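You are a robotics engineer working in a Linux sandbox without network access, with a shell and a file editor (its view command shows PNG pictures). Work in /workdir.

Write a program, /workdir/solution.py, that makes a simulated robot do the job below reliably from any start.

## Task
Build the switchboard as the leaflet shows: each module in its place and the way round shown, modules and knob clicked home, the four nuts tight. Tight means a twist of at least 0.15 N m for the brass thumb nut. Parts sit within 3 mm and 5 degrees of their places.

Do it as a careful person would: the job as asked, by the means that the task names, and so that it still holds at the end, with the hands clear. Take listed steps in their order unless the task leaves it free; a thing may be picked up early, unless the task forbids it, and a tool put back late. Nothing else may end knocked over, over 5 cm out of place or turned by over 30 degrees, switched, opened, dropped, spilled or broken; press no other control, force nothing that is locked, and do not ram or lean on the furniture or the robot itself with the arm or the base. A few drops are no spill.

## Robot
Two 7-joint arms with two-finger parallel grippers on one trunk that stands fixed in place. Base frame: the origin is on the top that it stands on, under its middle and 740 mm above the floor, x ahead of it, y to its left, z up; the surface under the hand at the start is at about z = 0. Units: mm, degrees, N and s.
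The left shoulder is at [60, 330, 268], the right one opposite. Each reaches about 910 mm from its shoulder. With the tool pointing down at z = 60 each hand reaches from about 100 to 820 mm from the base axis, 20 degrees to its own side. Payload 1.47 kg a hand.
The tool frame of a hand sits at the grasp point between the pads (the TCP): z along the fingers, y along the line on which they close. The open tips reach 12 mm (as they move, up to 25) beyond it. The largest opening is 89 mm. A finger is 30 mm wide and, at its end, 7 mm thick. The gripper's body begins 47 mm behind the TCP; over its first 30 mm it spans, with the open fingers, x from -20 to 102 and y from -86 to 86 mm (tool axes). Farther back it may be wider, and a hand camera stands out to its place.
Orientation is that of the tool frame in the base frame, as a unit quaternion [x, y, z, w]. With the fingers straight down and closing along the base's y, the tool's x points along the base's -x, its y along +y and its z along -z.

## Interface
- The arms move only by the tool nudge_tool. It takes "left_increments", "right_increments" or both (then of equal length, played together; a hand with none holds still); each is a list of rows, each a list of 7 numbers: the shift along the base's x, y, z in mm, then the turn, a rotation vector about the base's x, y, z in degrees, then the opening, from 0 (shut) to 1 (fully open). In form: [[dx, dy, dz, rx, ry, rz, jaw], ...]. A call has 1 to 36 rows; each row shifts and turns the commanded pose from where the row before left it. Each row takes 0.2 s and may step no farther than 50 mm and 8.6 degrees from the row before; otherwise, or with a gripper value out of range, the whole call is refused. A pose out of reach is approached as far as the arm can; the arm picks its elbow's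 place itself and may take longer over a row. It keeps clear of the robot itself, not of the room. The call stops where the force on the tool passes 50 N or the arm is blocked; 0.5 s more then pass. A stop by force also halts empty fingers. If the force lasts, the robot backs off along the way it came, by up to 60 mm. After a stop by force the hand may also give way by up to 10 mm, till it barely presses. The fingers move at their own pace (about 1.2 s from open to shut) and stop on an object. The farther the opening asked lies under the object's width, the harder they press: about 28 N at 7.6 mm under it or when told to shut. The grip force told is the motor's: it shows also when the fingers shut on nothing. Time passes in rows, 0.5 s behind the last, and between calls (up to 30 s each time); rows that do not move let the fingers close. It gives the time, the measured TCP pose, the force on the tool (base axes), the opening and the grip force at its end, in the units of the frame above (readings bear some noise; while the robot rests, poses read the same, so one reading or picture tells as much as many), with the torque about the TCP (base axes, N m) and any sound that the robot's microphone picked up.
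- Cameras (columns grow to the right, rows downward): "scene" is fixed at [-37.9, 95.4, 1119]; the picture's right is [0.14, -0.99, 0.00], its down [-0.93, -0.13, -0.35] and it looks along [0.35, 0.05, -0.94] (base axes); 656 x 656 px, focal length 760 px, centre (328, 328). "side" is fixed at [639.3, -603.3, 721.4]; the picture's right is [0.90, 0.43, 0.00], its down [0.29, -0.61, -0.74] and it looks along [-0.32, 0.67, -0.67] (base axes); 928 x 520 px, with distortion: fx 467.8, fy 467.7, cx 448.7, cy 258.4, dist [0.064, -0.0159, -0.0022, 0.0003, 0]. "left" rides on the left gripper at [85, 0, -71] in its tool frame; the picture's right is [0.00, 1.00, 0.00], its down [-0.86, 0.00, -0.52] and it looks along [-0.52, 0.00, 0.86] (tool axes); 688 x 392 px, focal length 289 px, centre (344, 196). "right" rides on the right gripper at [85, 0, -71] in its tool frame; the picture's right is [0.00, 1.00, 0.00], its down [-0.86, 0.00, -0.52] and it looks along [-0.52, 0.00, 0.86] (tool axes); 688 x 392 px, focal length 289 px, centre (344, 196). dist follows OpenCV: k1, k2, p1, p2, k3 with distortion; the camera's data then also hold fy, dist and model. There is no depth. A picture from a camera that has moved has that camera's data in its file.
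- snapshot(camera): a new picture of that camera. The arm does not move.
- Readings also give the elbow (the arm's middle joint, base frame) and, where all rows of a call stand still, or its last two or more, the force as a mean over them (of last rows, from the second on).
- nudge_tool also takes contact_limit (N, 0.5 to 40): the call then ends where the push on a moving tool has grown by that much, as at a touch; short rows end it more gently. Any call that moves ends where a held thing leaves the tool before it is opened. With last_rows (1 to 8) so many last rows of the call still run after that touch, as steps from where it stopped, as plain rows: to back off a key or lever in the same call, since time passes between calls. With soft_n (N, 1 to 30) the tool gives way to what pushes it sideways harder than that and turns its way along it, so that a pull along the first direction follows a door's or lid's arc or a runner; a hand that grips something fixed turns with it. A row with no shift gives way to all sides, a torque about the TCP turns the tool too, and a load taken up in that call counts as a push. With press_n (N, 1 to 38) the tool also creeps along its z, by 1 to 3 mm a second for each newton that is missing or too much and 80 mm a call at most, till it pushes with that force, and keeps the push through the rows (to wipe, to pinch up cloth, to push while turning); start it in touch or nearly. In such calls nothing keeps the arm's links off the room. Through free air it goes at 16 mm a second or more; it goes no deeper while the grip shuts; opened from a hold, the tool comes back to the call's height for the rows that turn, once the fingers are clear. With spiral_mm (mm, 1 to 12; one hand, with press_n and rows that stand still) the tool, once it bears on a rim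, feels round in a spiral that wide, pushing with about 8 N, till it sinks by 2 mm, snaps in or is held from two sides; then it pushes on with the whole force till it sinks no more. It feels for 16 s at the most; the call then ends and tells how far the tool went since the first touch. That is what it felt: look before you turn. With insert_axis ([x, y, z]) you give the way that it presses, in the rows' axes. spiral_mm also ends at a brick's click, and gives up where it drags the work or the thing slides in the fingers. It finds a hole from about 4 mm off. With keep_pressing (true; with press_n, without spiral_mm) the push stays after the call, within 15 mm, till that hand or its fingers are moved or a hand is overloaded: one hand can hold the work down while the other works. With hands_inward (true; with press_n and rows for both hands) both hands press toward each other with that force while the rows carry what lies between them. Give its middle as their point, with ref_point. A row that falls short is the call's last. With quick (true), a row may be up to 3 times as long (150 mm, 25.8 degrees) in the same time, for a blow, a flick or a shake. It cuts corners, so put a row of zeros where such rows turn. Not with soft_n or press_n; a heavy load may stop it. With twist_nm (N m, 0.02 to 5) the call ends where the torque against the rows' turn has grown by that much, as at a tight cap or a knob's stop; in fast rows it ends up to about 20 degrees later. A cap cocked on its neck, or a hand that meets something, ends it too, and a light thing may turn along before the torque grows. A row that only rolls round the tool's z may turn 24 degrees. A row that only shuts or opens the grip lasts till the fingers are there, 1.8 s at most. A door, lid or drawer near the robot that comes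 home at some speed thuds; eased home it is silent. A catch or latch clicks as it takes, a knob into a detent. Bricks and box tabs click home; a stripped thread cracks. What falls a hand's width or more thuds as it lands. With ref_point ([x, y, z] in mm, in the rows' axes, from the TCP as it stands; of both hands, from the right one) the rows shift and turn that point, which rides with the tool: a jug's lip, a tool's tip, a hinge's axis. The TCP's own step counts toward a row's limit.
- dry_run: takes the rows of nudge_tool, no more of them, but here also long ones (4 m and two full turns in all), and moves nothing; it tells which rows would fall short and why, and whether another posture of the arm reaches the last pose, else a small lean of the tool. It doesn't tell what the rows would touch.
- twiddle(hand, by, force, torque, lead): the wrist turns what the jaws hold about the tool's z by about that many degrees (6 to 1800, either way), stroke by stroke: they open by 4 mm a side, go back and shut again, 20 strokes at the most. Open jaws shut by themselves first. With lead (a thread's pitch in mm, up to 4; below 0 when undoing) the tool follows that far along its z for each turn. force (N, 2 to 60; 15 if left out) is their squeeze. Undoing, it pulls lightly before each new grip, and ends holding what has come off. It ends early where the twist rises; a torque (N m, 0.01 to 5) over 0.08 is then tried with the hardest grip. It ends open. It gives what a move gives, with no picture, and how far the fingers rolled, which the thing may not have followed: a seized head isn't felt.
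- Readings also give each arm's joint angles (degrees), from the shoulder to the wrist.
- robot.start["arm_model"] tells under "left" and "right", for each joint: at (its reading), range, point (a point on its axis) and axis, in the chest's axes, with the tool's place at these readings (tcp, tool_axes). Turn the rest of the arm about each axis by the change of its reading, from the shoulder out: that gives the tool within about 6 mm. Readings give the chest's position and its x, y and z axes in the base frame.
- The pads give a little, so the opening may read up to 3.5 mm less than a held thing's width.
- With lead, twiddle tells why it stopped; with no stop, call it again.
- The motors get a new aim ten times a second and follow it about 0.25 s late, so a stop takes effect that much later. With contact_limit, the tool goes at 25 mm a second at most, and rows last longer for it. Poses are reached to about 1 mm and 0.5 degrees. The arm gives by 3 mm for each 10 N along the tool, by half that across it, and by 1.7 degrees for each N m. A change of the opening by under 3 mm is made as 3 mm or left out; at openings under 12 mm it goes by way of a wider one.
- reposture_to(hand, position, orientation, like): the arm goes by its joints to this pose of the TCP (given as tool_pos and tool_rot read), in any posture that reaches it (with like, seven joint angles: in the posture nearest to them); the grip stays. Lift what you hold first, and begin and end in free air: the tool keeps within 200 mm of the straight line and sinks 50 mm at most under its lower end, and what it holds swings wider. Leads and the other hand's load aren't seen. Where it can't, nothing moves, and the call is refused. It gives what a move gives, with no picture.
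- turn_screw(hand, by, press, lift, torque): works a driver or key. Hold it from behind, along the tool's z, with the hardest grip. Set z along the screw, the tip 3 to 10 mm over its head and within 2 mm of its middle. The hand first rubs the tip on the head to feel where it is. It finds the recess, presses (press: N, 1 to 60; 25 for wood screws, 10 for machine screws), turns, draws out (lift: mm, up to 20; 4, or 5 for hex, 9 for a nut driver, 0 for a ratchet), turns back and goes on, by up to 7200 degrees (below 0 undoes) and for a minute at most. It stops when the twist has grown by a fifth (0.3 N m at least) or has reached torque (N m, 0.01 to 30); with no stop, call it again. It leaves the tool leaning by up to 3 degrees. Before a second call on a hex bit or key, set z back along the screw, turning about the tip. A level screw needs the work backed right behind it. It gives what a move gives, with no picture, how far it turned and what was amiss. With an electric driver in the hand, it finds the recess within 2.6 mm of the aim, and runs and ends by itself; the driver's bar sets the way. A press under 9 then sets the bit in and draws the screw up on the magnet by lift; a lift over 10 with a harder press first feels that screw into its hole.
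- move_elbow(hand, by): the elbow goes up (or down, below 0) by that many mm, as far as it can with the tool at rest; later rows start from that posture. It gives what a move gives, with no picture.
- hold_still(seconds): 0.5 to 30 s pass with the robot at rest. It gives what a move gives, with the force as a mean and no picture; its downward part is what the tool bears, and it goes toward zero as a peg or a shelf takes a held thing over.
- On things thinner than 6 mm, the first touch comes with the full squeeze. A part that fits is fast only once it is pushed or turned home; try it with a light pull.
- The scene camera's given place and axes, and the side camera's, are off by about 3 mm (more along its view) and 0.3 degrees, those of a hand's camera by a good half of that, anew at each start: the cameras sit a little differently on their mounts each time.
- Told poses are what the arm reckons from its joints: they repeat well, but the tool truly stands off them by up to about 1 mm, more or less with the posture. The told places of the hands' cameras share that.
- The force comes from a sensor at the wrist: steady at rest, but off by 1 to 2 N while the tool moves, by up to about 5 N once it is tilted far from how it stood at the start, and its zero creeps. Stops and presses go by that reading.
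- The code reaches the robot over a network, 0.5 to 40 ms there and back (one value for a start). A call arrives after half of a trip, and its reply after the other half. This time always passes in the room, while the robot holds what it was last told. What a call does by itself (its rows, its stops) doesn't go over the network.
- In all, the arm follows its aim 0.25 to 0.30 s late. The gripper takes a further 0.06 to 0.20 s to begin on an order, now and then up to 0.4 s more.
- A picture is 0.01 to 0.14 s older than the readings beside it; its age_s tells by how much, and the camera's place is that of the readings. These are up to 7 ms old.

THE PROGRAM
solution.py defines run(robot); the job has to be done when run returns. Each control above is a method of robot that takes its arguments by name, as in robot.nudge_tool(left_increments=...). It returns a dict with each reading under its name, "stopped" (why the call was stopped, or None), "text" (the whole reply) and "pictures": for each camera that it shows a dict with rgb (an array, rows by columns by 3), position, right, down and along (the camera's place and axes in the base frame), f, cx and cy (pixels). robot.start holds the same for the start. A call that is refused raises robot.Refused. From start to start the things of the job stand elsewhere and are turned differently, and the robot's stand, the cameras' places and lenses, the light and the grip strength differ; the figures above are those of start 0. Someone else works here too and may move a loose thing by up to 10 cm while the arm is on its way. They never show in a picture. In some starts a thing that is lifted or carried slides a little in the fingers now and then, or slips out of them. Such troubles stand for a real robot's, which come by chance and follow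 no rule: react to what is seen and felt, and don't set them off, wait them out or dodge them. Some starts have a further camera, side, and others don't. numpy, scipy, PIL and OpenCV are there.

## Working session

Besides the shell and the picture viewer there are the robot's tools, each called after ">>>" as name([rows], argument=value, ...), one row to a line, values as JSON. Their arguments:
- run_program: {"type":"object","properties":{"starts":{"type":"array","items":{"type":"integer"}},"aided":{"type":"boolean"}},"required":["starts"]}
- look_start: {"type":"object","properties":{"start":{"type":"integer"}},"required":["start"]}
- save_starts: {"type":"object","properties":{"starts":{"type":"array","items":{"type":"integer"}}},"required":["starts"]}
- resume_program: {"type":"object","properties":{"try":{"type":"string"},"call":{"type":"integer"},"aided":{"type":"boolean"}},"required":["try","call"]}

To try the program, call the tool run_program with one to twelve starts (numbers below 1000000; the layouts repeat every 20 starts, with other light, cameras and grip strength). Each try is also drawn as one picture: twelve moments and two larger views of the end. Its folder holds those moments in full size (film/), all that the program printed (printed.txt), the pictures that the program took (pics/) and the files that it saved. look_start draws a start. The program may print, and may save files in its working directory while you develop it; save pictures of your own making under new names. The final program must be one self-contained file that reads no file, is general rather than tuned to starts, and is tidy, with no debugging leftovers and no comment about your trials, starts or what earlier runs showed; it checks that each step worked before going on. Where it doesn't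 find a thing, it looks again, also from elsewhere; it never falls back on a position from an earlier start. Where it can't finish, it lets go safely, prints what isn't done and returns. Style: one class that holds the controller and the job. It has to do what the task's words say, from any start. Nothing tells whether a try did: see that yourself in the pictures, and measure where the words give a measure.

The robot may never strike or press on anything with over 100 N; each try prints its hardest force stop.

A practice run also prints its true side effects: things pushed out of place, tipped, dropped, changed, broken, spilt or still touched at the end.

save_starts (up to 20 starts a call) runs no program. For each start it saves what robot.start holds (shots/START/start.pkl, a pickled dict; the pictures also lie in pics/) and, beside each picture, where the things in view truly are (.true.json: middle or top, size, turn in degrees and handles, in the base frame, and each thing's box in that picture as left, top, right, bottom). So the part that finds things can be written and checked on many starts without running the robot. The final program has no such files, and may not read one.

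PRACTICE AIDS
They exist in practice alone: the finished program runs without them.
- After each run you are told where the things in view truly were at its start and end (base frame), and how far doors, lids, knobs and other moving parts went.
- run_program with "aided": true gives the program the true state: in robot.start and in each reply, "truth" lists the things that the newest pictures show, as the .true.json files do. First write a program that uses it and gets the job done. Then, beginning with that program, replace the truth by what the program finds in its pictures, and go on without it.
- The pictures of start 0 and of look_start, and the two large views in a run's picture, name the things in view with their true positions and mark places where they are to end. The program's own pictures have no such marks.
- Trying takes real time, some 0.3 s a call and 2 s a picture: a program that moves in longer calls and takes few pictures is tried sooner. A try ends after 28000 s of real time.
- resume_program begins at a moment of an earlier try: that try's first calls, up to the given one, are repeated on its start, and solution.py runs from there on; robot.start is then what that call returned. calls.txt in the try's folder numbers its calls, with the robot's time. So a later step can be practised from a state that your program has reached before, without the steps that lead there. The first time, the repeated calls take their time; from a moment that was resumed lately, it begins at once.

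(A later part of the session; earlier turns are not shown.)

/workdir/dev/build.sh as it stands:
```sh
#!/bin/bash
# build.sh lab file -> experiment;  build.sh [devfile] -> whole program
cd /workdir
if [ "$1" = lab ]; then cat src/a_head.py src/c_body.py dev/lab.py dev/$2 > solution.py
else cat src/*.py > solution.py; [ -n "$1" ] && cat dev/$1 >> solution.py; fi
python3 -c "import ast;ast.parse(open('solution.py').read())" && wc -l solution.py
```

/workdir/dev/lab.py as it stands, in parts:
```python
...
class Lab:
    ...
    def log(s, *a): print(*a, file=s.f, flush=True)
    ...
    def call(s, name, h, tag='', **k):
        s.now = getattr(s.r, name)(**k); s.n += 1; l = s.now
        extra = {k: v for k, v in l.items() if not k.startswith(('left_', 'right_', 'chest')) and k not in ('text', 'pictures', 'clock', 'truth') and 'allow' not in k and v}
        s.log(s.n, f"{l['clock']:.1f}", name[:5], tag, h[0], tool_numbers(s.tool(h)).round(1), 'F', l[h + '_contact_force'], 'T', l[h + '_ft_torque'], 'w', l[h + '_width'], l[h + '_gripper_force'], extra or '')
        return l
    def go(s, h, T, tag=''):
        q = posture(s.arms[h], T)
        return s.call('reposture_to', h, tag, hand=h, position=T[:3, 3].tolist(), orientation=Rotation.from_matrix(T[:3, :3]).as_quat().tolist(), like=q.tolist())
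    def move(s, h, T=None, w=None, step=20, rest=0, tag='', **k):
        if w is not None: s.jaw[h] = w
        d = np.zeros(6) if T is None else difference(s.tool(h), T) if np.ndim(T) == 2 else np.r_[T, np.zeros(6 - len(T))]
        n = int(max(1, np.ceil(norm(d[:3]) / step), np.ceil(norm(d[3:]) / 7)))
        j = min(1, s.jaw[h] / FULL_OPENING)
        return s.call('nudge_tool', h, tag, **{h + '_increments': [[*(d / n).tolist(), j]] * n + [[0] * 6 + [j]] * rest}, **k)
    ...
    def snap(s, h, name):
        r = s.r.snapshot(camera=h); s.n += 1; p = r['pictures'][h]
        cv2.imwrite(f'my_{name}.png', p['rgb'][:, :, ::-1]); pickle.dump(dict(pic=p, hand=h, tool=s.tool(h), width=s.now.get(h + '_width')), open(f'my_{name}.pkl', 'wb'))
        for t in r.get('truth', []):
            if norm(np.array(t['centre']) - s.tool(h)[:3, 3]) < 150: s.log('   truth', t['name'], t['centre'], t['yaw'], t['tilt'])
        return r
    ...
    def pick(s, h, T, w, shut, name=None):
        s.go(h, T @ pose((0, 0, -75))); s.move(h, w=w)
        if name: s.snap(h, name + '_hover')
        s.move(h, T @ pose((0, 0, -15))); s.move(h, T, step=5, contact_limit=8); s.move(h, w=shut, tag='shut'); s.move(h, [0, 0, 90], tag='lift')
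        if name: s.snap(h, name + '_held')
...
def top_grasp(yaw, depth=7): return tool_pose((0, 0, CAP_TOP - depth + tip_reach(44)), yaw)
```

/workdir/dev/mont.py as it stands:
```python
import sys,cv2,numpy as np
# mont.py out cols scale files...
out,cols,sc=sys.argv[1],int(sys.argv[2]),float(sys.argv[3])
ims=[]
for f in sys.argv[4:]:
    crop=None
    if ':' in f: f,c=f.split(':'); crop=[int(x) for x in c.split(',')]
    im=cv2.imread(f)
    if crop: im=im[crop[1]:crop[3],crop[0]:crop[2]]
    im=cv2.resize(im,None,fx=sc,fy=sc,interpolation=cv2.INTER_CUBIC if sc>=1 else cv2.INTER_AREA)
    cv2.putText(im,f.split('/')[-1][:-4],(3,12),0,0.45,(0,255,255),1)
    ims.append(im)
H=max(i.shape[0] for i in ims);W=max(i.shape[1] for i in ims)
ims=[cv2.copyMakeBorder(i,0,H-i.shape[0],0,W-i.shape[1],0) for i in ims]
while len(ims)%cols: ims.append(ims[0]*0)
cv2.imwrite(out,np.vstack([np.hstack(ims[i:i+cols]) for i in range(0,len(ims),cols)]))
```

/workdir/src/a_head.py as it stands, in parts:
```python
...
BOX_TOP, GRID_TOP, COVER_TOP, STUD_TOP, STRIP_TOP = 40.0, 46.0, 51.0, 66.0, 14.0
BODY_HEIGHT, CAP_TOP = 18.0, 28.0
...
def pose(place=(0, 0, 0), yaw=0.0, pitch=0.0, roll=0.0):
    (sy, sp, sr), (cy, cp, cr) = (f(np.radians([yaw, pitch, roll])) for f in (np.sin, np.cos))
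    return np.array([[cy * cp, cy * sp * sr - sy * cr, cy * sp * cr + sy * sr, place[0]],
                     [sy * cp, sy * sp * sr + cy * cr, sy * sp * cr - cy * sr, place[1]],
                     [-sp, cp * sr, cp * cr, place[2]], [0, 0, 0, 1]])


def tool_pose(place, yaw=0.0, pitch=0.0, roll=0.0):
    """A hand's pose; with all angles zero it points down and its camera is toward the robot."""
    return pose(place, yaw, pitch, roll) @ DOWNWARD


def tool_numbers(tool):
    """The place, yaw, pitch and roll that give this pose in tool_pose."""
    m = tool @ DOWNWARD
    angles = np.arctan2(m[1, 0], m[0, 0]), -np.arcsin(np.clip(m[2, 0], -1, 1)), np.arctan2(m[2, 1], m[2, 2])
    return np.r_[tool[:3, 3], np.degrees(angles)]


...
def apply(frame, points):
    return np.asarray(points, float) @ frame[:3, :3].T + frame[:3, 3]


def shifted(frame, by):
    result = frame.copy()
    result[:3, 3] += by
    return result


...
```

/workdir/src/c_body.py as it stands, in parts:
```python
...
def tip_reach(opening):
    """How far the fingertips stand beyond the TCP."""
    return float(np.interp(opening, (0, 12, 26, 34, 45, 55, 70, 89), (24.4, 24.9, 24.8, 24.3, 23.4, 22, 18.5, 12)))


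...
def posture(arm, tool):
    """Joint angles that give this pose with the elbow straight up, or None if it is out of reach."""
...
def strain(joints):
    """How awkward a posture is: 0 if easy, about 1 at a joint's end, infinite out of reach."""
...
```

```bash
cd /workdir
cat > dev/e11.py <<'E'

def press(L, h, T, name, w=1, top=40):
    L.move(h, [0, 0, 25]); L.snap(h, name + '_loose'); L.move(h, w=w)
    L.move(h, shifted(T, [0, 0, -2]), step=3, contact_limit=3, tag='touch')
    for i in range(30):
        r = L.move(h, [0, 0, -1.5], tag='push')
        if r[h + '_contact_force'][2] > top or r.get('heard'): break
    L.move(h, [0, 0, 70]); L.snap(h, name + '_done')
def run(robot):
    L = Lab(robot); h = 'right'; box = pose((269.3, 241.3, 0), -86); board = box @ pose((0, 0, GRID_TOP - BODY_HEIGHT))
    L.move('left', [0, 0, 100]); L.go('left', tool_pose((300, 650, 300), 180 + 53))
    part = pose((590, -103, 0), -49); slot = board @ pose((0, 37, 0))
    L.log([[posture(L.arms[h], p @ top_grasp(a)) for a in (0, 180)] for p in (part, slot)])
    g = top_grasp(0)
    L.pick(h, part @ g, 62, 30, 'fan'); T = slot @ g
    L.go(h, shifted(T, [0, 0, 50]), tag='-'); L.move(h, [0, 0, -30], tag='-')
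    for i in range(11): L.move(h, [0, 0, -1.5], tag='in')
    L.move(h, w=54); press(L, h, T, 'fan', 18)
    g = tool_pose((0, 0, 5 + tip_reach(26)), 0); L.move(h, [0, 0, 30])
    L.pick(h, pose((449, -4, 0), -90) @ g, 46, 10, 'knob'); T = slot @ pose((0, 0, 28)) @ g; L.log(tool_numbers(T))
    L.go(h, shifted(T, [0, 0, 45]), tag='-'); L.move(h, [0, 0, -31], tag='-'); L.snap(h, 'knob_over')
    for i in range(30):
        r = L.move(h, [0, 0, -1], tag='push')
        if r[h + '_contact_force'][2] > 38 or r.get('heard'): break
    L.move(h, w=40); L.move(h, [0, 0, 70]); L.snap(h, 'knob_done'); L.move(h, [0, 0, 10])
E
dev/build.sh lab e11.py; tail -3 runs/013_start0/calls.txt; grep -n "" runs/013_start0/log.txt | tail -12 | cut -c1-100
```

```text
282 solution.py
114 138.4 s nudge_tool
115 139.7 s nudge_tool
116 141.3 s nudge_tool
25:22 127.0 nudge push l [310.8 187.2  81.7 -86.1   0.   -0.2] F [-7.5, 3.8, 20.6] T [0.07, 0.2, -0.
26:23 128.3 nudge  l [309.7 188.1 144.3 -86.   -0.2  -0. ] F [0.0, 0.4, 0.1] T [-0.07, 0.0, -0.01] w
27:   truth wooden back box [269.0, 241.0, 33.0] -86.0 0
28:   truth module grid [269.0, 241.0, 43.0] -86.0 0
29:   truth rocker switch module [310.0, 187.0, 44.0] -86.0 0
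30:25 129.5 nudge  l [309.8 187.6 204.5 -86.   -0.2  -0. ] F [-0.5, 0.7, 0.2] T [-0.11, -0.06, -0.01
31:26 134.3 repos  l [477.7 354.1  98.9  60.1 -23.1  -0. ] F [-0.2, 0.5, -0.2] T [-0.07, -0.03, -0.0
32:27 136.0 nudge  l [477.7 353.8  98.7  60.1 -23.1  -0. ] F [-0.1, 0.3, -0.2] T [-0.04, -0.03, -0.0
33:28 137.2 nudge  l [490.1 374.2  43.2  59.7 -22.9   0.1] F [-0.3, -0.1, -0.1] T [0.01, -0.06, -0.0
34:29 138.4 nudge  l [493.2 379.4  30.3  59.9 -23.    0.1] F [-0.4, 0.1, -0.3] T [-0.01, -0.06, -0.0
35:30 139.7 nudge shut l [493.3 379.2  30.3  60.3 -23.    0.1] F [-0.4, 0.0, 0.1] T [-0.03, -0.06, -
36:31 141.3 nudge lift l [492.7 379.2 120.2  60.3 -23.    0.1] F [-0.6, 0.1, -0.7] T [0.0, -0.09, -0
```

>>> resume_program(try="013_start0", call=108, aided=true)

```text
start 0: the program ran to its end; ended at 210 s after 86 calls; force stops 0; side effects: none; picture: runs/014_start0/film.png
truly, at the start (base frame, mm): wooden back box middle [269.0, 241.0, 33.0], turned -86.0 degrees; module grid middle [284.0, 526.0, 17.0], turned -95.0 degrees; cover plate middle [245.0, -85.0, 17.0], turned -109.0 degrees; rocker switch module middle [437.0, 503.0, 11.0], turned 84.0 degrees; five-pin socket module middle [426.0, 401.0, 14.0], turned 101.0 degrees; trip breaker module middle [431.0, 566.0, 11.0], turned -67.0 degrees; rocker switch module middle [499.0, 390.0, 11.0], turned 60.0 degrees; five-pin socket module middle [511.0, 509.0, 14.0], turned -101.0 degrees; rocker switch module middle [428.0, 643.0, 11.0], turned -146.0 degrees; rocker switch module middle [461.0, 284.0, 11.0], turned -127.0 degrees; fan regulator module middle [590.0, -103.0, 19.0], turned -49.0 degrees; pilot lamp module middle [536.0, -204.0, 11.0], turned -99.0 degrees; rocker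 switch module middle [428.0, -121.0, 11.0], turned 82.0 degrees; charging socket module middle [419.0, -215.0, 14.0], turned 113.0 degrees; rocker switch module middle [536.0, -289.0, 11.0], turned -98.0 degrees; regulator knob middle [449.0, -4.0, 8.0], turned -150.0 degrees
truly, at the end (base frame, mm): wooden back box middle [269.0, 241.0, 33.0], turned -86.0 degrees; module grid middle [270.0, 241.0, 43.0], turned -86.0 degrees; cover plate middle [245.0, -85.0, 17.0], turned -109.0 degrees; rocker switch module middle [437.0, 503.0, 11.0], turned 84.0 degrees; five-pin socket module middle [230.0, 284.0, 42.0], turned -86.0 degrees; trip breaker module middle [431.0, 566.0, 11.0], turned -67.0 degrees; rocker switch module middle [499.0, 390.0, 11.0], turned 60.0 degrees; five-pin socket module middle [511.0, 509.0, 14.0], turned -101.0 degrees; rocker switch module middle [311.0, 188.0, 44.0], turned -86.0 degrees; rocker switch module middle [461.0, 284.0, 11.0], turned -127.0 degrees; fan regulator module middle [306.0, 244.0, 47.0], turned -86.0 degrees; pilot lamp module middle [536.0, -204.0, 11.0], turned -99.0 degrees; rocker switch module middle [428.0, -121.0, 11.0], turned 82.0 degrees; charging socket module middle [419.0, -215.0, 14.0], turned 113.0 degrees; rocker switch module middle [536.0, -289.0, 11.0], turned -98.0 degrees; regulator knob middle [307.0, 244.0, 65.0], turned -152.0 degrees
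```

```bash
cd /workdir && R=$(ls -d runs/* | tail -1); grep -E "^\[| (in|push|touch|shut) |truth (fan|regu).* \[[23]" $R/log.txt | sed "s/{'stopped.*/STOP/" | cut -c1-150; python3 dev/mont.py pics/a.png 3 1 $R/my_{fan_{hover,held,done},knob_{hover,over,done}}.png:120,60,570,392
```

```text
[[array([  23.18301284,   33.64165594,   -0.00000094,  102.14726039,    0.00469666,   44.20974272, -107.82414735]), array([ 23.17400186,  33.62731453,
8 141.3 nudge shut r [ 589.9 -102.5   44.5  -49.    -0.    -0.1] F [0.1, 0.2, -0.6] T [-0.03, -0.01, 0.01] w 44.9 27.8 
13 147.0 nudge in r [306.2 243.9  91.1 -85.7  -0.1   0.1] F [-0.3, 0.1, -0.9] T [-0.04, -0.07, 0.0] w 44.9 27.9 
14 147.8 nudge in r [306.4 243.8  89.6 -85.7  -0.1   0.1] F [-0.3, 0.2, -0.9] T [-0.03, -0.06, 0.01] w 44.9 28.0 
15 148.5 nudge in r [306.3 243.8  88.3 -85.7  -0.1   0.1] F [-0.4, -0.2, -0.4] T [-0.01, -0.04, 0.0] w 44.9 27.8 
16 149.3 nudge in r [306.3 243.9  88.1 -85.9  -0.1   0.1] F [-0.8, -1.7, 2.3] T [-0.06, -0.05, -0.04] w 44.9 28.0 
17 150.0 nudge in r [306.3 243.8  87.8 -85.9  -0.2   0.1] F [-1.4, -3.1, 4.7] T [-0.11, 0.04, -0.04] w 44.9 27.4 
18 150.8 nudge in r [306.3 243.8  87.8 -85.9  -0.2   0.1] F [-1.8, -4.1, 6.5] T [-0.13, 0.07, 0.0] w 44.9 28.1 
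19 151.6 nudge in r [306.3 243.8  87.8 -85.9  -0.2   0.1] F [-2.7, -6.1, 9.7] T [-0.16, 0.09, 0.03] w 44.9 28.0 
20 152.3 nudge in r [306.4 243.8  87.8 -85.9  -0.2   0.1] F [-3.0, -6.4, 11.0] T [-0.26, 0.04, -0.09] w 44.9 27.8 
21 153.1 nudge in r [306.4 243.8  87.8 -85.9  -0.2   0.1] F [-3.9, -8.6, 14.3] T [-0.25, 0.07, -0.04] w 44.9 28.2 
22 153.8 nudge in r [306.4 243.8  87.8 -85.9  -0.2   0.1] F [-4.4, -9.9, 16.2] T [-0.36, 0.11, -0.04] w 44.9 28.0 
23 154.6 nudge in r [306.4 243.8  87.8 -85.9  -0.2  -0. ] F [-4.6, -10.5, 18.2] T [-0.32, 0.14, -0.05] w 44.9 28.1 
   truth fan regulator module [306.0, 244.0, 48.0] -86.0 0
28 160.9 nudge touch r [306.3 244.1  82.6 -85.9  -0.    0. ] F [-0.2, 0.2, -0.1] T [-0.03, -0.06, -0.01] w 18.0 0.1 STOP
29 161.6 nudge push r [306.4 244.4  82.6 -85.9  -0.    0. ] F [-0.5, -0.6, 2.6] T [-0.07, -0.03, -0.01] w 18.0 0.1 
30 162.4 nudge push r [306.5 244.3  82.6 -85.9   0.2   0. ] F [-0.8, -0.2, 3.7] T [-0.07, -0.03, -0.02] w 18.0 0.0 
31 163.1 nudge push r [306.6 244.5  82.5 -86.   -0.    0. ] F [-1.7, -2.9, 6.2] T [-0.14, -0.03, -0.06] w 18.0 0.1 
32 163.9 nudge push r [306.6 244.4  82.5 -86.    0.1   0.1] F [-0.9, -2.0, 7.9] T [-0.17, -0.02, -0.05] w 18.0 0.1 
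33 164.7 nudge push r [306.7 244.4  82.4 -86.    0.2   0. ] F [-2.3, -3.4, 9.9] T [-0.22, 0.04, -0.09] w 18.0 0.2 
34 165.4 nudge push r [306.7 244.4  82.4 -86.    0.1   0.1] F [-2.0, -4.8, 12.6] T [-0.25, 0.05, -0.08] w 18.0 0.3 
35 166.2 nudge push r [306.7 244.4  82.3 -86.    0.1   0.1] F [-2.3, -5.6, 14.3] T [-0.3, 0.06, -0.08] w 18.4 1.2 
36 166.9 nudge push r [306.8 244.5  82.3 -86.    0.1   0.1] F [-3.1, -7.4, 17.6] T [-0.36, 0.07, -0.07] w 18.8 1.9 
37 167.7 nudge push r [306.8 244.5  82.2 -86.    0.1   0.1] F [-3.6, -8.5, 19.2] T [-0.36, 0.07, -0.07] w 18.8 2.1 
38 169.0 nudge push r [307.8 245.9  80.7 -86.    0.1   0.1] F [-2.2, -6.9, 19.6] T [-0.35, 0.15, 0.0] w 19.2 1.2 {'heard': 'snap'}
   truth fan regulator module [306.0, 243.0, 47.0] -86.0 0
47 179.9 nudge shut r [449.3  -3.1  29.8 -89.8  -0.1   0.1] F [0.0, 0.1, -0.9] T [-0.01, -0.03, -0.01] w 25.6 28.2 
[306.20986986 243.88098953  85.8        -86.          -0.           0.        ]
   truth fan regulator module [306.0, 243.0, 47.0] -86.0 0
   truth regulator knob [307.0, 243.0, 78.0] -147.0 0
53 184.7 nudge push r [306.3 243.7  98.4 -86.   -0.    0. ] F [0.0, 0.3, -0.6] T [-0.04, -0.02, 0.0] w 25.6 27.5 
54 185.4 nudge push r [306.3 243.7  98.5 -86.   -0.    0. ] F [-0.1, 0.3, -0.6] T [-0.04, -0.02, 0.0] w 25.6 27.9 
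55 186.2 nudge push r [306.3 243.6  97.  -86.   -0.    0. ] F [0.0, 0.1, -0.7] T [-0.02, -0.01, 0.0] w 25.6 28.3 
56 186.9 nudge push r [306.5 243.6  95.8 -86.   -0.    0. ] F [0.0, 0.3, -0.8] T [-0.05, 0.0, 0.0] w 25.6 27.8 
57 187.7 nudge push r [306.3 243.6  94.5 -86.   -0.    0. ] F [-0.1, 0.2, -1.0] T [-0.04, -0.01, 0.0] w 25.6 28.0 
58 188.4 nudge push r [306.3 243.8  94.5 -86.    0.1   0.1] F [-0.1, -0.4, 1.2] T [0.0, 0.02, 0.01] w 25.6 27.5 
59 189.2 nudge push r [306.1 243.6  94.2 -86.   -0.    0. ] F [-0.3, -0.7, 1.8] T [-0.03, 0.03, 0.0] w 25.6 27.8 
60 190.0 nudge push r [306.1 243.6  94.2 -86.   -0.    0. ] F [-0.6, -1.6, 3.5] T [-0.05, 0.05, 0.0] w 25.6 28.2 
61 190.7 nudge push r [306.2 243.9  94.2 -86.   -0.    0. ] F [-0.7, -1.7, 4.8] T [-0.09, 0.04, 0.0] w 25.6 27.8 
62 191.5 nudge push r [306.4 244.2  94.3 -86.   -0.    0. ] F [-1.2, -2.6, 6.3] T [-0.09, 0.02, 0.0] w 25.6 27.6 
63 192.2 nudge push r [306.5 244.6  94.3 -86.   -0.    0. ] F [-1.4, -2.9, 7.9] T [-0.16, 0.04, 0.0] w 25.6 28.0 
64 193.0 nudge push r [306.5 245.   94.2 -86.    0.1   0.1] F [-1.5, -2.3, 9.0] T [-0.14, 0.07, 0.0] w 25.6 27.7 
65 193.8 nudge push r [306.5 245.   94.2 -86.    0.1   0.1] F [-0.9, -3.0, 10.4] T [-0.17, 0.07, 0.0] w 25.6 27.9 
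66 194.5 nudge push r [306.5 245.1  94.1 -86.    0.1   0.1] F [-1.3, -3.7, 11.8] T [-0.19, 0.07, 0.01] w 25.6 27.7 
67 195.3 nudge push r [306.5 245.1  94.1 -86.    0.1   0.1] F [-1.6, -4.7, 13.5] T [-0.22, 0.1, 0.0] w 25.6 27.3 
68 196.0 nudge push r [306.5 245.7  93.6 -86.    0.2   0.1] F [-1.6, -3.8, 13.4] T [-0.19, 0.11, -0.01] w 25.6 27.6 
69 196.8 nudge push r [306.2 245.7  88.2 -85.9   0.2   0. ] F [-2.6, -2.2, 15.2] T [0.01, 0.01, -0.03] w 25.6 27.7 
70 197.6 nudge push r [306.1 245.6  88.1 -85.9   0.2   0.1] F [-1.9, -1.1, 7.8] T [-0.06, 0.0, -0.02] w 25.6 28.1 
71 198.3 nudge push r [306.1 245.6  88.1 -86.    0.2   0.1] F [-2.2, -2.1, 9.4] T [-0.06, 0.02, -0.02] w 25.6 27.8 
72 199.1 nudge push r [306.1 245.6  88.1 -86.    0.4   0.1] F [-2.6, -3.0, 11.1] T [-0.08, 0.03, -0.03] w 25.6 28.2 
73 199.8 nudge push r [306.1 245.6  88.1 -86.    0.4   0.1] F [-3.1, -4.2, 12.7] T [-0.09, 0.03, -0.03] w 25.6 27.4 
74 200.6 nudge push r [306.1 245.6  88.1 -86.    0.4   0.1] F [-3.6, -5.2, 14.4] T [-0.1, 0.04, -0.04] w 25.6 27.5 
75 201.4 nudge push r [306.2 245.6  88.  -86.    0.4   0.1] F [-4.0, -6.0, 16.0] T [-0.14, 0.04, -0.04] w 25.6 28.1 
76 202.1 nudge push r [306.2 245.9  88.  -86.    0.4   0.1] F [-3.9, -6.4, 17.4] T [-0.15, 0.09, -0.04] w 25.6 28.1 
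77 202.9 nudge push r [306.2 245.9  88.  -86.    0.3   0. ] F [-4.7, -7.8, 19.2] T [-0.19, 0.1, -0.03] w 25.6 28.3 
78 203.6 nudge push r [306.3 246.   87.8 -85.9   0.3   0. ] F [-4.8, -8.5, 20.5] T [-0.22, 0.13, 0.0] w 25.6 27.8 
79 204.4 nudge push r [306.4 246.3  87.2 -85.9   0.3   0. ] F [-4.8, -8.5, 20.8] T [-0.22, 0.14, 0.0] w 25.6 27.7 
80 205.2 nudge push r [306.4 246.5  86.7 -85.9   0.3   0. ] F [-5.0, -8.9, 21.2] T [-0.23, 0.13, 0.0] w 25.6 28.2 
81 205.9 nudge push r [306.3 246.3  86.5 -85.9   0.6   0.2] F [-4.1, -7.4, 21.8] T [-0.22, 0.1, 0.0] w 25.6 28.3 
82 206.7 nudge push r [306.3 246.3  86.4 -86.    0.6   0.2] F [-4.1, -7.4, 21.7] T [-0.21, 0.09, -0.02] w 25.6 27.7 
   truth fan regulator module [306.0, 244.0, 47.0] -86.0 0
   truth regulator knob [307.0, 244.0, 65.0] -152.0 0
```

View /workdir/pics/a.png

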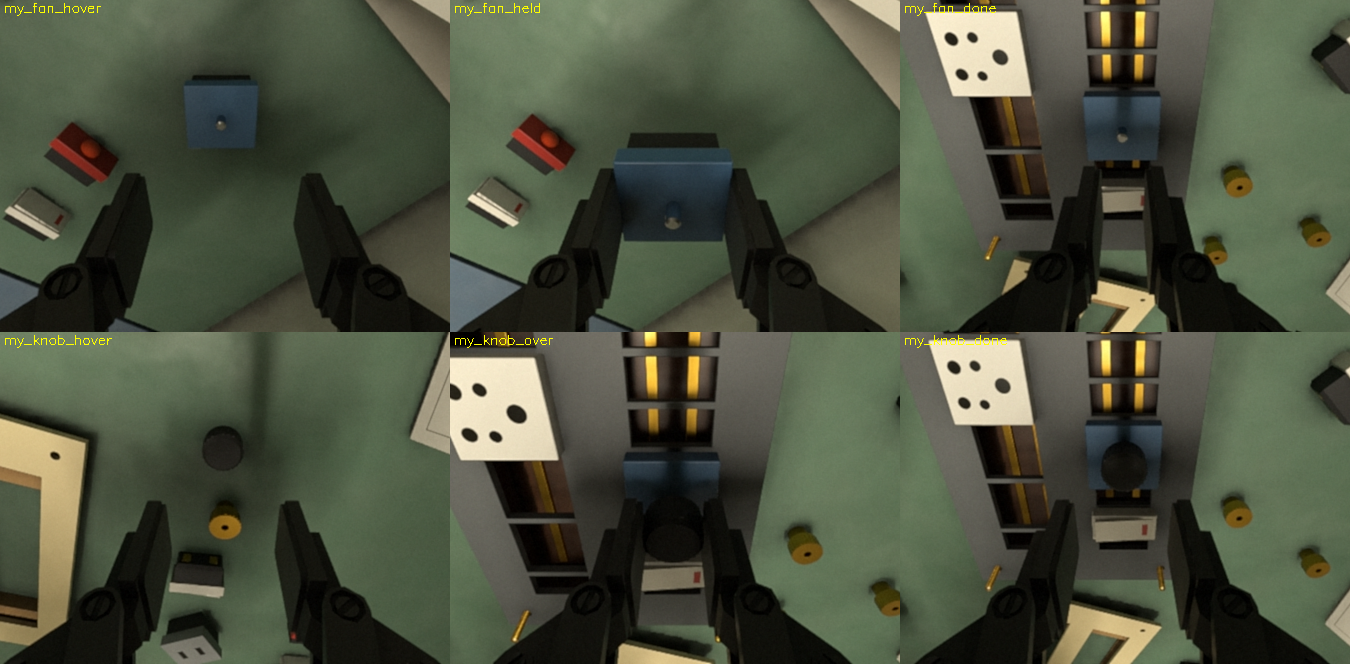

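```bash
cd /workdir && tail -2 runs/014_start0/calls.txt; cat > dev/e12.py <<'E'

def run(robot):
    L = Lab(robot); h = 'right'; box = pose((269.5, 241.5, 0), -86)
    T = box @ pose((0, 37, 73)) @ tool_pose((0, 0, 24.4)); L.move(h, w=1); L.go(h, shifted(T, [0, 0, 30])); L.move(h, [0, 0, -22])
    L.move(h, [0, 0, -12], step=3, contact_limit=3, tag='touch')
    for i in range(30):
        r = L.move(h, [-.15, -.35, -1.5], tag='push')
        if r[h + '_contact_force'][2] > 44 or r.get('heard'): break
    L.move(h, [0, 0, 70]); L.snap(h, 'knob_done')
    cover = pose((245, -85, 14), -109); g = tool_pose((-29, 0, tip_reach(28) + .5), 180)
    L.log([strain(posture(L.arms[h], F @ g)) for F in (cover, box)])
    L.pick(h, cover @ g, 44, 10, 'cover'); T = box @ pose((0, 0, GRID_TOP)) @ g
    L.go(h, shifted(T, [0, 0, 50])); L.move(h, [0, 0, -22]); L.snap(h, 'cover_over'); L.move(h, [0, 0, -14.5], step=2, contact_limit=6, tag='down'); L.snap(h, 'cover_down')
    L.move(h, w=35, tag='open'); L.move(h, [0, 0, 70]); L.snap(h, 'cover_done')
    T = box @ pose((0, 0, COVER_TOP)) @ tool_pose((0, 0, 24.4), 180); L.move(h, w=1); L.go(h, shifted(T, [0, 0, 40])); L.move(h, [0, 0, -25])
    L.move(h, [0, 0, -20], step=3, contact_limit=5, tag='touch'); L.move(h, [0, 0, 70])
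    g = tool_pose((0, 0, 11 + tip_reach(22)))
    L.pick(h, pose((449, -56, 0), 180 + 35) @ g, 42, 10, 'nut'); T = pose(apply(box, (110, -68, STUD_TOP)), 180 + 67) @ g; L.log(tool_numbers(T))
    L.go(h, shifted(T, [0, 0, 40])); L.move(h, [0, 0, -35]); L.snap(h, 'nut_over')
    for i in range(30):
        r = L.move(h, [0, 0, -1], tag='push')
        if r[h + '_contact_force'][2] > 4: break
    L.snap(h, 'nut_on'); L.move(h, tag='mark')
    for i in range(2):
        r = L.call('twiddle', h, hand=h, by=360, lead=1.0); L.log(r['text'].split('\n')[-3:]); L.snap(h, f'nut_tw{i}')
    L.log(r['text']); L.move(h)
E
dev/build.sh lab e12.py
```

```text
193 209.7 s snapshot
194 210.5 s nudge_tool
283 solution.py
```

>>> resume_program(try="014_start0", call=194, aided=true)

```text
start 0: the program ran to its end; ended at 338 s after 75 calls; force stops 0; side effects: board nut is still touched; picture: runs/015_start0/film.png
truly, at the start (base frame, mm): wooden back box middle [269.0, 241.0, 33.0], turned -86.0 degrees; module grid middle [284.0, 526.0, 17.0], turned -95.0 degrees; cover plate middle [245.0, -85.0, 17.0], turned -109.0 degrees; rocker switch module middle [437.0, 503.0, 11.0], turned 84.0 degrees; five-pin socket module middle [426.0, 401.0, 14.0], turned 101.0 degrees; trip breaker module middle [431.0, 566.0, 11.0], turned -67.0 degrees; rocker switch module middle [499.0, 390.0, 11.0], turned 60.0 degrees; five-pin socket module middle [511.0, 509.0, 14.0], turned -101.0 degrees; rocker switch module middle [428.0, 643.0, 11.0], turned -146.0 degrees; rocker switch module middle [461.0, 284.0, 11.0], turned -127.0 degrees; fan regulator module middle [590.0, -103.0, 19.0], turned -49.0 degrees; pilot lamp module middle [536.0, -204.0, 11.0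], turned -99.0 degrees; rocker switch module middle [428.0, -121.0, 11.0], turned 82.0 degrees; charging socket module middle [419.0, -215.0, 14.0], turned 113.0 degrees; rocker switch module middle [536.0, -289.0, 11.0], turned -98.0 degrees; regulator knob middle [449.0, -4.0, 8.0], turned -150.0 degrees
truly, at the end (base frame, mm): wooden back box middle [269.0, 241.0, 33.0], turned -86.0 degrees; module grid middle [269.0, 241.0, 43.0], turned -86.0 degrees; cover plate middle [269.0, 241.0, 49.0], turned -86.0 degrees; rocker switch module middle [437.0, 503.0, 11.0], turned 84.0 degrees; five-pin socket module middle [230.0, 283.0, 42.0], turned -86.0 degrees; trip breaker module middle [431.0, 566.0, 11.0], turned -67.0 degrees; rocker switch module middle [499.0, 390.0, 11.0], turned 60.0 degrees; five-pin socket module middle [511.0, 509.0, 14.0], turned -101.0 degrees; rocker switch module middle [310.0, 187.0, 44.0], turned -86.0 degrees; rocker switch module middle [461.0, 284.0, 11.0], turned -127.0 degrees; fan regulator module middle [306.0, 243.0, 47.0], turned -86.0 degrees; pilot lamp module middle [536.0, -204.0, 11.0], turned -99.0 degrees; rocker switch module middle [428.0, -121.0, 11.0], turned 82.0 degrees; charging socket module middle [419.0, -215.0, 14.0], turned 113.0 degrees; rocker switch module middle [536.0, -289.0, 11.0], turned -98.0 degrees; regulator knob middle [306.0, 243.0, 64.0], turned -152.0 degrees
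```

```bash
cd /workdir && R=$(ls -d runs/* | tail -1); grep -E "^\[| (in|push|touch|shut|down|open|mark|twidd) |truth (cover|regu).* \[[23]|^[a-z]" $R/log.txt | sed "s/{'stopped': \"stopped in row.*/STOP/" | grep -v "^left\|^chest" | cut -c1-400; python3 dev/mont.py pics/a.png 3 1 $R/my_{cover_{held,over,down,done},nut_{hover,over,on,tw0,tw1}}.png:120,60,570,392
```

```text
4 215.1 nudge touch r [306.  243.7  97.5 -86.   -0.    0.2] F [0.0, 0.0, 0.2] T [0.01, -0.03, 0.0] w 0.0 21.9 STOP
5 215.8 nudge push r [306.1 244.   97.4 -86.   -0.    0.2] F [-0.4, -0.8, 2.7] T [-0.02, -0.03, 0.0] w 0.0 22.1 
6 216.6 nudge push r [306.2 244.1  97.4 -85.9   0.2   0.3] F [-0.6, -0.5, 3.8] T [-0.01, -0.01, 0.0] w 0.0 22.2 
7 217.4 nudge push r [306.2 244.1  97.4 -85.9   0.2   0.3] F [-1.0, -1.3, 5.4] T [-0.05, 0.01, 0.0] w 0.0 21.8 
8 218.1 nudge push r [306.3 244.2  97.3 -85.9   0.1   0.2] F [-1.9, -3.0, 8.6] T [-0.11, 0.01, 0.0] w 0.0 22.6 
9 218.9 nudge push r [306.3 244.2  97.3 -85.9   0.1   0.2] F [-2.2, -4.0, 10.2] T [-0.15, 0.05, 0.0] w 0.0 22.2 
10 219.7 nudge push r [306.2 244.1  97.3 -86.    0.3   0.3] F [-1.7, -3.2, 11.9] T [-0.18, 0.01, -0.01] w 0.0 21.5 
11 220.4 nudge push r [306.2 244.1  97.2 -86.    0.3   0.3] F [-2.1, -3.9, 13.3] T [-0.22, 0.01, -0.01] w 0.0 21.7 
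12 221.2 nudge push r [306.2 244.1  97.2 -86.    0.3   0.3] F [-2.9, -5.9, 16.6] T [-0.26, 0.04, 0.0] w 0.0 22.0 
13 221.9 nudge push r [306.2 244.   97.1 -85.9   0.4   0.3] F [-3.0, -4.9, 17.3] T [-0.25, 0.04, -0.01] w 0.0 21.6 
14 222.7 nudge push r [306.2 244.   97.1 -85.9   0.4   0.3] F [-3.8, -6.6, 20.3] T [-0.29, 0.07, -0.01] w 0.0 22.4 
15 223.4 nudge push r [306.3 244.   97.  -85.9   0.5   0.3] F [-4.3, -7.6, 21.9] T [-0.31, 0.07, 0.0] w 0.0 21.9 
16 224.2 nudge push r [306.  243.9  96.2 -85.9   0.4   0.3] F [-4.7, -8.6, 23.7] T [-0.37, 0.08, -0.01] w 0.0 22.4 {'heard': 'snap'}
   truth regulator knob [306.0, 243.0, 64.0] -152.0 0
[0.5278555972996758, 0.34095469590938593]
   truth cover plate [245.0, -85.0, 17.0] -109.0 0
24 235.4 nudge shut r [254.3 -57.3  40.1  70.8  -0.4   0.1] F [0.1, 0.4, -0.6] T [-0.02, -0.05, -0.01] w 27.6 27.5 
   truth cover plate [245.0, -85.0, 107.0] -109.0 0
   truth cover plate [269.0, 241.0, 76.0] -86.0 0
   truth regulator knob [306.0, 243.0, 64.0] -152.0 0
30 242.5 nudge down r [267.1 270.7  84.8  94.    0.2   0. ] F [-0.5, -0.1, -1.8] T [0.04, -0.04, -0.05] w 27.1 27.5 
   truth cover plate [269.0, 241.0, 61.0] -86.0 0
   truth regulator knob [306.0, 243.0, 64.0] -152.0 0
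32 243.7 nudge open r [267.2 270.8  85.1  94.   -0.    0. ] F [-0.1, 0.1, -0.6] T [-0.02, -0.04, -0.01] w 34.8 0.0 
   truth cover plate [269.0, 241.0, 49.0] -86.0 0
   truth regulator knob [306.0, 243.0, 64.0] -152.0 0
38 250.7 nudge touch r [269.6 241.7  75.2  94.   -0.    0. ] F [-0.2, 0.4, 0.2] T [-0.06, -0.04, -0.02] w 0.0 23.0 STOP
45 261.5 nudge shut r [ 449.   -56.2   35.8 -145.    -0.1    0.4] F [-0.1, 0.2, -0.1] T [-0.07, -0.06, -0.01] w 21.6 27.7 
[ 209.33885669  127.02451426  101.82857143 -113.           -0.            0.        ]
   truth cover plate [269.0, 242.0, 49.0] -86.0 0
51 267.9 nudge push r [ 209.   126.6  105.6 -113.1   -0.1   -0.1] F [-0.3, 0.4, -0.8] T [-0.08, -0.09, 0.0] w 21.6 28.1 
52 268.7 nudge push r [ 209.1  126.6  105.7 -113.1   -0.1   -0.1] F [-0.3, 0.5, -0.7] T [-0.08, -0.08, 0.0] w 21.6 28.2 
53 269.4 nudge push r [ 209.1  126.8  104.2 -113.1   -0.1   -0.1] F [-0.1, 0.4, -0.9] T [-0.07, -0.06, -0.02] w 21.6 28.1 
54 270.2 nudge push r [ 209.1  126.8  102.8 -113.1   -0.1   -0.1] F [-0.1, 0.4, -0.8] T [-0.07, -0.05, -0.01] w 21.6 27.8 
55 271.0 nudge push r [ 209.   126.8  101.6 -113.1   -0.1   -0.1] F [-0.3, 0.3, -0.7] T [-0.05, -0.07, -0.02] w 21.6 28.3 
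56 271.7 nudge push r [ 209.3  127.   100.4 -113.1   -0.1   -0.1] F [-0.2, 0.2, -0.8] T [-0.02, -0.05, -0.01] w 21.6 28.3 
57 272.5 nudge push r [ 209.3  127.   100.6 -113.1   -0.1   -0.1] F [-0.3, 0.2, -0.8] T [-0.03, -0.07, -0.02] w 21.6 27.6 
58 273.2 nudge push r [ 209.3  127.1   99.  -113.1   -0.1   -0.1] F [-0.1, 0.1, -0.8] T [-0.02, -0.04, -0.01] w 21.6 28.3 
59 274.0 nudge push r [ 209.3  127.    98.2 -113.1   -0.1   -0.1] F [-0.1, 0.3, -0.7] T [-0.05, -0.04, -0.01] w 21.6 27.5 
60 274.8 nudge push r [ 209.1  127.1   96.6 -113.1   -0.1   -0.1] F [-0.1, 0.3, -0.7] T [-0.06, -0.05, -0.01] w 21.6 27.5 
61 275.5 nudge push r [ 209.1  127.1   96.4 -113.1   -0.1   -0.1] F [-0.1, 0.2, -0.7] T [-0.05, -0.04, -0.01] w 21.6 27.6 
62 276.3 nudge push r [ 209.2  126.9   95.1 -113.1   -0.1   -0.1] F [-0.3, 0.3, -0.6] T [-0.06, -0.07, 0.0] w 21.6 28.3 
63 277.0 nudge push r [ 209.2  126.9   94.1 -113.1   -0.1   -0.1] F [-0.3, 0.4, -0.8] T [-0.07, -0.06, -0.01] w 21.6 27.6 
64 277.8 nudge push r [ 209.3  126.8   92.7 -113.1   -0.1   -0.1] F [-0.2, 0.5, -0.7] T [-0.04, -0.07, 0.0] w 21.6 28.0 
65 278.6 nudge push r [ 209.2  126.8   91.7 -113.1   -0.1   -0.1] F [-0.5, 0.2, -0.1] T [-0.06, -0.07, 0.0] w 21.6 28.1 
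66 279.3 nudge push r [ 209.2  126.8   91.7 -113.    -0.2    0. ] F [-0.8, 0.0, -0.1] T [-0.07, -0.05, 0.01] w 21.6 27.3 
67 280.1 nudge push r [ 209.2  126.8   91.7 -113.    -0.2    0. ] F [-0.9, -0.9, 2.4] T [-0.08, -0.06, 0.01] w 21.6 28.0 
68 280.9 nudge push r [ 209.2  126.8   91.6 -113.    -0.2    0. ] F [-1.3, -1.8, 4.5] T [-0.13, -0.07, 0.02] w 21.6 27.8 
   truth cover plate [270.0, 241.0, 49.0] -86.0 0
70 281.7 nudge mark r [ 209.2  126.8   91.6 -113.    -0.2    0. ] F [-1.2, -1.7, 4.5] T [-0.13, -0.07, 0.01] w 21.6 27.7 
71 309.1 twidd  r [ 208.5  125.7   90.7 -112.8    0.3    0. ] F [-0.2, 0.3, -0.4] T [-0.06, -0.06, -0.02] w 32.4 0.1 {'fingers rolled': 360.0, 'strokes': 4}
['chest axes: [[1.0, 0.0, 0.0], [0.0, 1.0, 0.0], [0.0, 0.0, 1.0]]', 'fingers rolled: 360.0', 'strokes: 4']
   truth cover plate [269.0, 242.0, 49.0] -86.0 0
73 337.1 twidd  r [ 208.2  125.5   89.4 -113.4    0.7   -0.2] F [-0.4, 0.2, -0.7] T [-0.03, -0.09, -0.01] w 32.4 0.1 {'fingers rolled': 360.0, 'strokes': 4}
['chest axes: [[1.0, 0.0, 0.0], [0.0, 1.0, 0.0], [0.0, 0.0, 1.0]]', 'fingers rolled: 360.0', 'strokes: 4']
   truth cover plate [269.0, 241.0, 49.0] -86.0 0
clock: 337.1
right_tool_pos: [208.2, 125.5, 89.4]
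right_tool_rot: [0.836, 0.549, 0.004, -0.005]
right_contact_force: [-0.4, 0.2, -0.7]
right_mean force: [-0.4, 0.18, -0.66]
right_ft_torque: [-0.03, -0.09, -0.01]
right_width: 32.4
right_gripper_force: 0.1
right_joint angles: [49.4, 13.9, 22.9, 125.9, -8.0, 40.9, 11.2]
right_elbow: [121.2, -228.0, 541.1]
fingers rolled: 360.0
strokes: 4
```

View /workdir/pics/a.png

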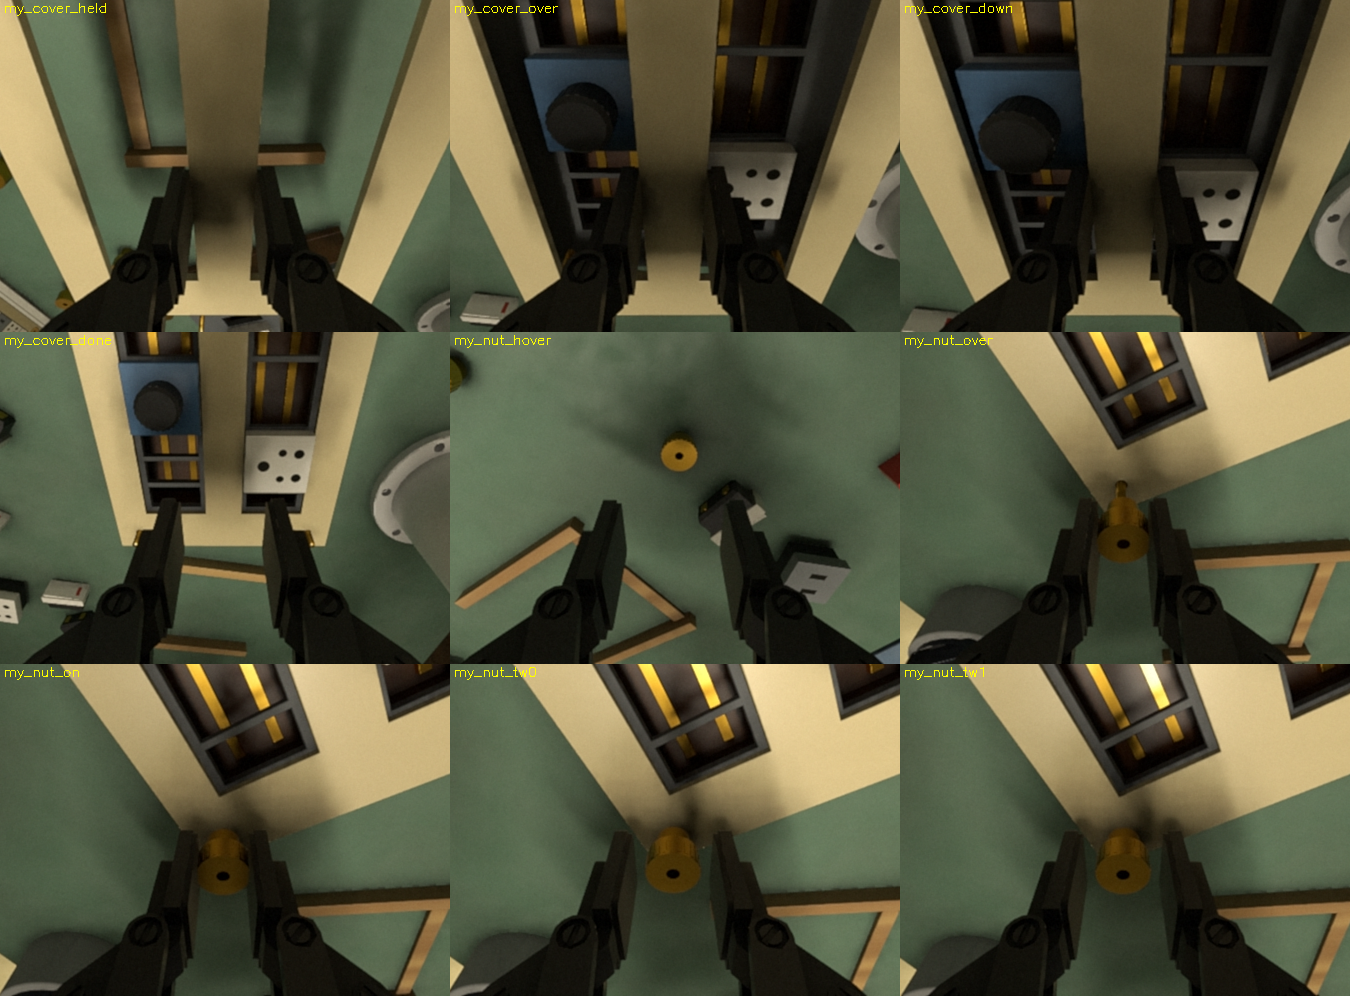

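```bash
cd /workdir && tail -1 runs/015_start0/calls.txt; cat > dev/e13.py <<'E'

def run(robot):
    L = Lab(robot); h = 'right'
    for i in range(3):
        r = L.call('twiddle', h, hand=h, by=1080, lead=.8, torque=.22); L.log(r['text'].split('\n')[-3:]); L.snap(h, f'nut_tw{i}')
        if r['fingers rolled'] < 1000: break
    L.move(h, w=10, tag='shut')
    for i in range(8):
        L.move(h, [0, 0, 0, 0, 0, -2], tag='turn')
    L.move(h, w=34); L.move(h, [0, 0, 30]); L.move(h, w=1); L.move(h, [0, 0, -35], step=3, contact_limit=3, tag='touch'); L.move(h, [0, 0, 50])
E
dev/build.sh lab e13.py
```

```text
269 338.3 s nudge_tool
267 solution.py
```

>>> resume_program(try="015_start0", call=269, aided=true)

```text
start 0: the program ran to its end; ended at 459 s after 18 calls; force stops 0; side effects: none; picture: runs/016_start0/film.png
truly, at the start (base frame, mm): wooden back box middle [269.0, 241.0, 33.0], turned -86.0 degrees; module grid middle [284.0, 526.0, 17.0], turned -95.0 degrees; cover plate middle [245.0, -85.0, 17.0], turned -109.0 degrees; rocker switch module middle [437.0, 503.0, 11.0], turned 84.0 degrees; five-pin socket module middle [426.0, 401.0, 14.0], turned 101.0 degrees; trip breaker module middle [431.0, 566.0, 11.0], turned -67.0 degrees; rocker switch module middle [499.0, 390.0, 11.0], turned 60.0 degrees; five-pin socket module middle [511.0, 509.0, 14.0], turned -101.0 degrees; rocker switch module middle [428.0, 643.0, 11.0], turned -146.0 degrees; rocker switch module middle [461.0, 284.0, 11.0], turned -127.0 degrees; fan regulator module middle [590.0, -103.0, 19.0], turned -49.0 degrees; pilot lamp module middle [536.0, -204.0, 11.0], turned -99.0 degrees; rocker switch module middle [428.0, -121.0, 11.0],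 turned 82.0 degrees; charging socket module middle [419.0, -215.0, 14.0], turned 113.0 degrees; rocker switch module middle [536.0, -289.0, 11.0], turned -98.0 degrees; regulator knob middle [449.0, -4.0, 8.0], turned -150.0 degrees
truly, at the end (base frame, mm): wooden back box middle [269.0, 241.0, 33.0], turned -87.0 degrees; module grid middle [269.0, 240.0, 43.0], turned -86.0 degrees; cover plate middle [270.0, 240.0, 49.0], turned -87.0 degrees; rocker switch module middle [437.0, 503.0, 11.0], turned 84.0 degrees; five-pin socket module middle [230.0, 283.0, 42.0], turned -86.0 degrees; trip breaker module middle [431.0, 566.0, 11.0], turned -67.0 degrees; rocker switch module middle [499.0, 390.0, 11.0], turned 60.0 degrees; five-pin socket module middle [511.0, 509.0, 14.0], turned -101.0 degrees; rocker switch module middle [310.0, 187.0, 44.0], turned -87.0 degrees; rocker switch module middle [461.0, 284.0, 11.0], turned -127.0 degrees; fan regulator module middle [306.0, 243.0, 47.0], turned -86.0 degrees; pilot lamp module middle [536.0, -204.0, 11.0], turned -99.0 degrees; rocker switch module middle [428.0, -121.0, 11.0], turned 82.0 degrees; charging socket module middle [419.0, -215.0, 14.0], turned 113.0 degrees; rocker switch module middle [536.0, -289.0, 11.0], turned -98.0 degrees; regulator knob middle [306.0, 243.0, 64.0], turned -152.0 degrees
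```

```bash
cd /workdir && R=$(ls -d runs/* | tail -1); grep -v truth $R/log.txt | sed "s/{'stopped': \"stopped in row.*/STOP/" | cut -c1-600
```

```text
1 400.1 twidd  r [207.7 125.6  87.6  95.8  -0.3  -0.7] F [-0.6, 0.4, -0.4] T [-0.08, -0.12, 0.01] w 32.4 0.0 {'fingers rolled': 1050.0, 'strokes': 7}
['chest axes: [[1.0, 0.0, 0.0], [0.0, 1.0, 0.0], [0.0, 0.0, 1.0]]', 'fingers rolled: 1050.0', 'strokes: 7']
3 444.5 twidd  r [207.5 125.8  86.2 -96.8   0.8   0.4] F [-0.5, 0.3, -0.6] T [-0.06, -0.1, -0.02] w 32.4 0.1 {'stopped': 'the twist at the wrist rose to the torque asked for', 'fingers rolled': 413.0, 'strokes': 5}
['fingers rolled: 413.0', 'strokes: 5', 'stopped: the twist at the wrist rose to the torque asked for']
5 445.7 nudge shut r [207.5 125.8  86.2 -96.8   0.8   0.4] F [-0.3, 0.4, -0.6] T [-0.03, -0.07, -0.1] w 21.6 27.3 
6 446.5 nudge turn r [207.5 125.9  86.1 -98.4   0.8   0.4] F [-0.2, 0.4, -0.1] T [-0.06, -0.18, 0.27] w 21.6 27.8 
7 447.2 nudge turn r [ 207.5  126.    86.1 -100.9    0.9    0.4] F [-0.1, 0.7, -0.5] T [-0.08, -0.02, 0.22] w 21.6 28.8 
8 448.0 nudge turn r [ 207.6  126.    86.1 -102.5    0.9    0.4] F [-0.3, 0.1, 0.2] T [-0.05, -0.08, 0.24] w 21.6 27.5 
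9 448.8 nudge turn r [ 207.6  126.1   86.1 -104.7    0.9    0.4] F [-0.3, 0.3, -0.2] T [-0.06, -0.1, 0.24] w 22.1 27.9 
10 449.5 nudge turn r [ 207.6  126.1   86.1 -106.6    0.9    0.3] F [-0.3, 0.0, 0.0] T [-0.03, -0.12, 0.23] w 22.1 27.7 
11 450.3 nudge turn r [ 207.6  126.1   86.1 -108.5    0.9    0.3] F [-0.2, 0.2, -0.2] T [-0.06, 0.01, 0.16] w 22.1 28.3 
12 451.0 nudge turn r [ 207.7  126.2   86.  -110.8    0.9    0.3] F [-0.3, 0.2, -0.3] T [-0.04, -0.09, 0.2] w 22.1 27.8 
13 451.8 nudge turn r [ 207.7  126.2   86.  -112.6    0.9    0.3] F [-0.5, 0.0, -0.1] T [-0.06, -0.1, 0.17] w 22.1 28.1 
14 452.9 nudge  r [ 207.7  126.2   86.  -113.3    0.9    0.3] F [-0.5, 0.3, -0.6] T [-0.05, -0.11, 0.0] w 34.0 0.0 
15 453.9 nudge  r [ 207.6  125.9  116.2 -113.1    0.9    0.3] F [-0.4, 0.2, -0.4] T [-0.03, -0.09, -0.02] w 34.0 0.1 
16 455.7 nudge  r [ 207.6  125.8  116.  -113.1    0.9    0.3] F [-0.4, 0.0, -0.1] T [-0.01, -0.09, -0.02] w 0.0 22.5 
17 457.9 nudge touch r [ 207.3  125.5   97.2 -113.1    0.9    0.3] F [-0.5, 0.1, 0.4] T [-0.06, -0.07, 0.0] w 0.0 22.7 STOP
18 459.0 nudge  r [ 207.   125.6  147.2 -113.3    0.9    0.3] F [-0.7, 0.1, -0.7] T [-0.02, -0.13, -0.01] w 0.0 22.2 
```

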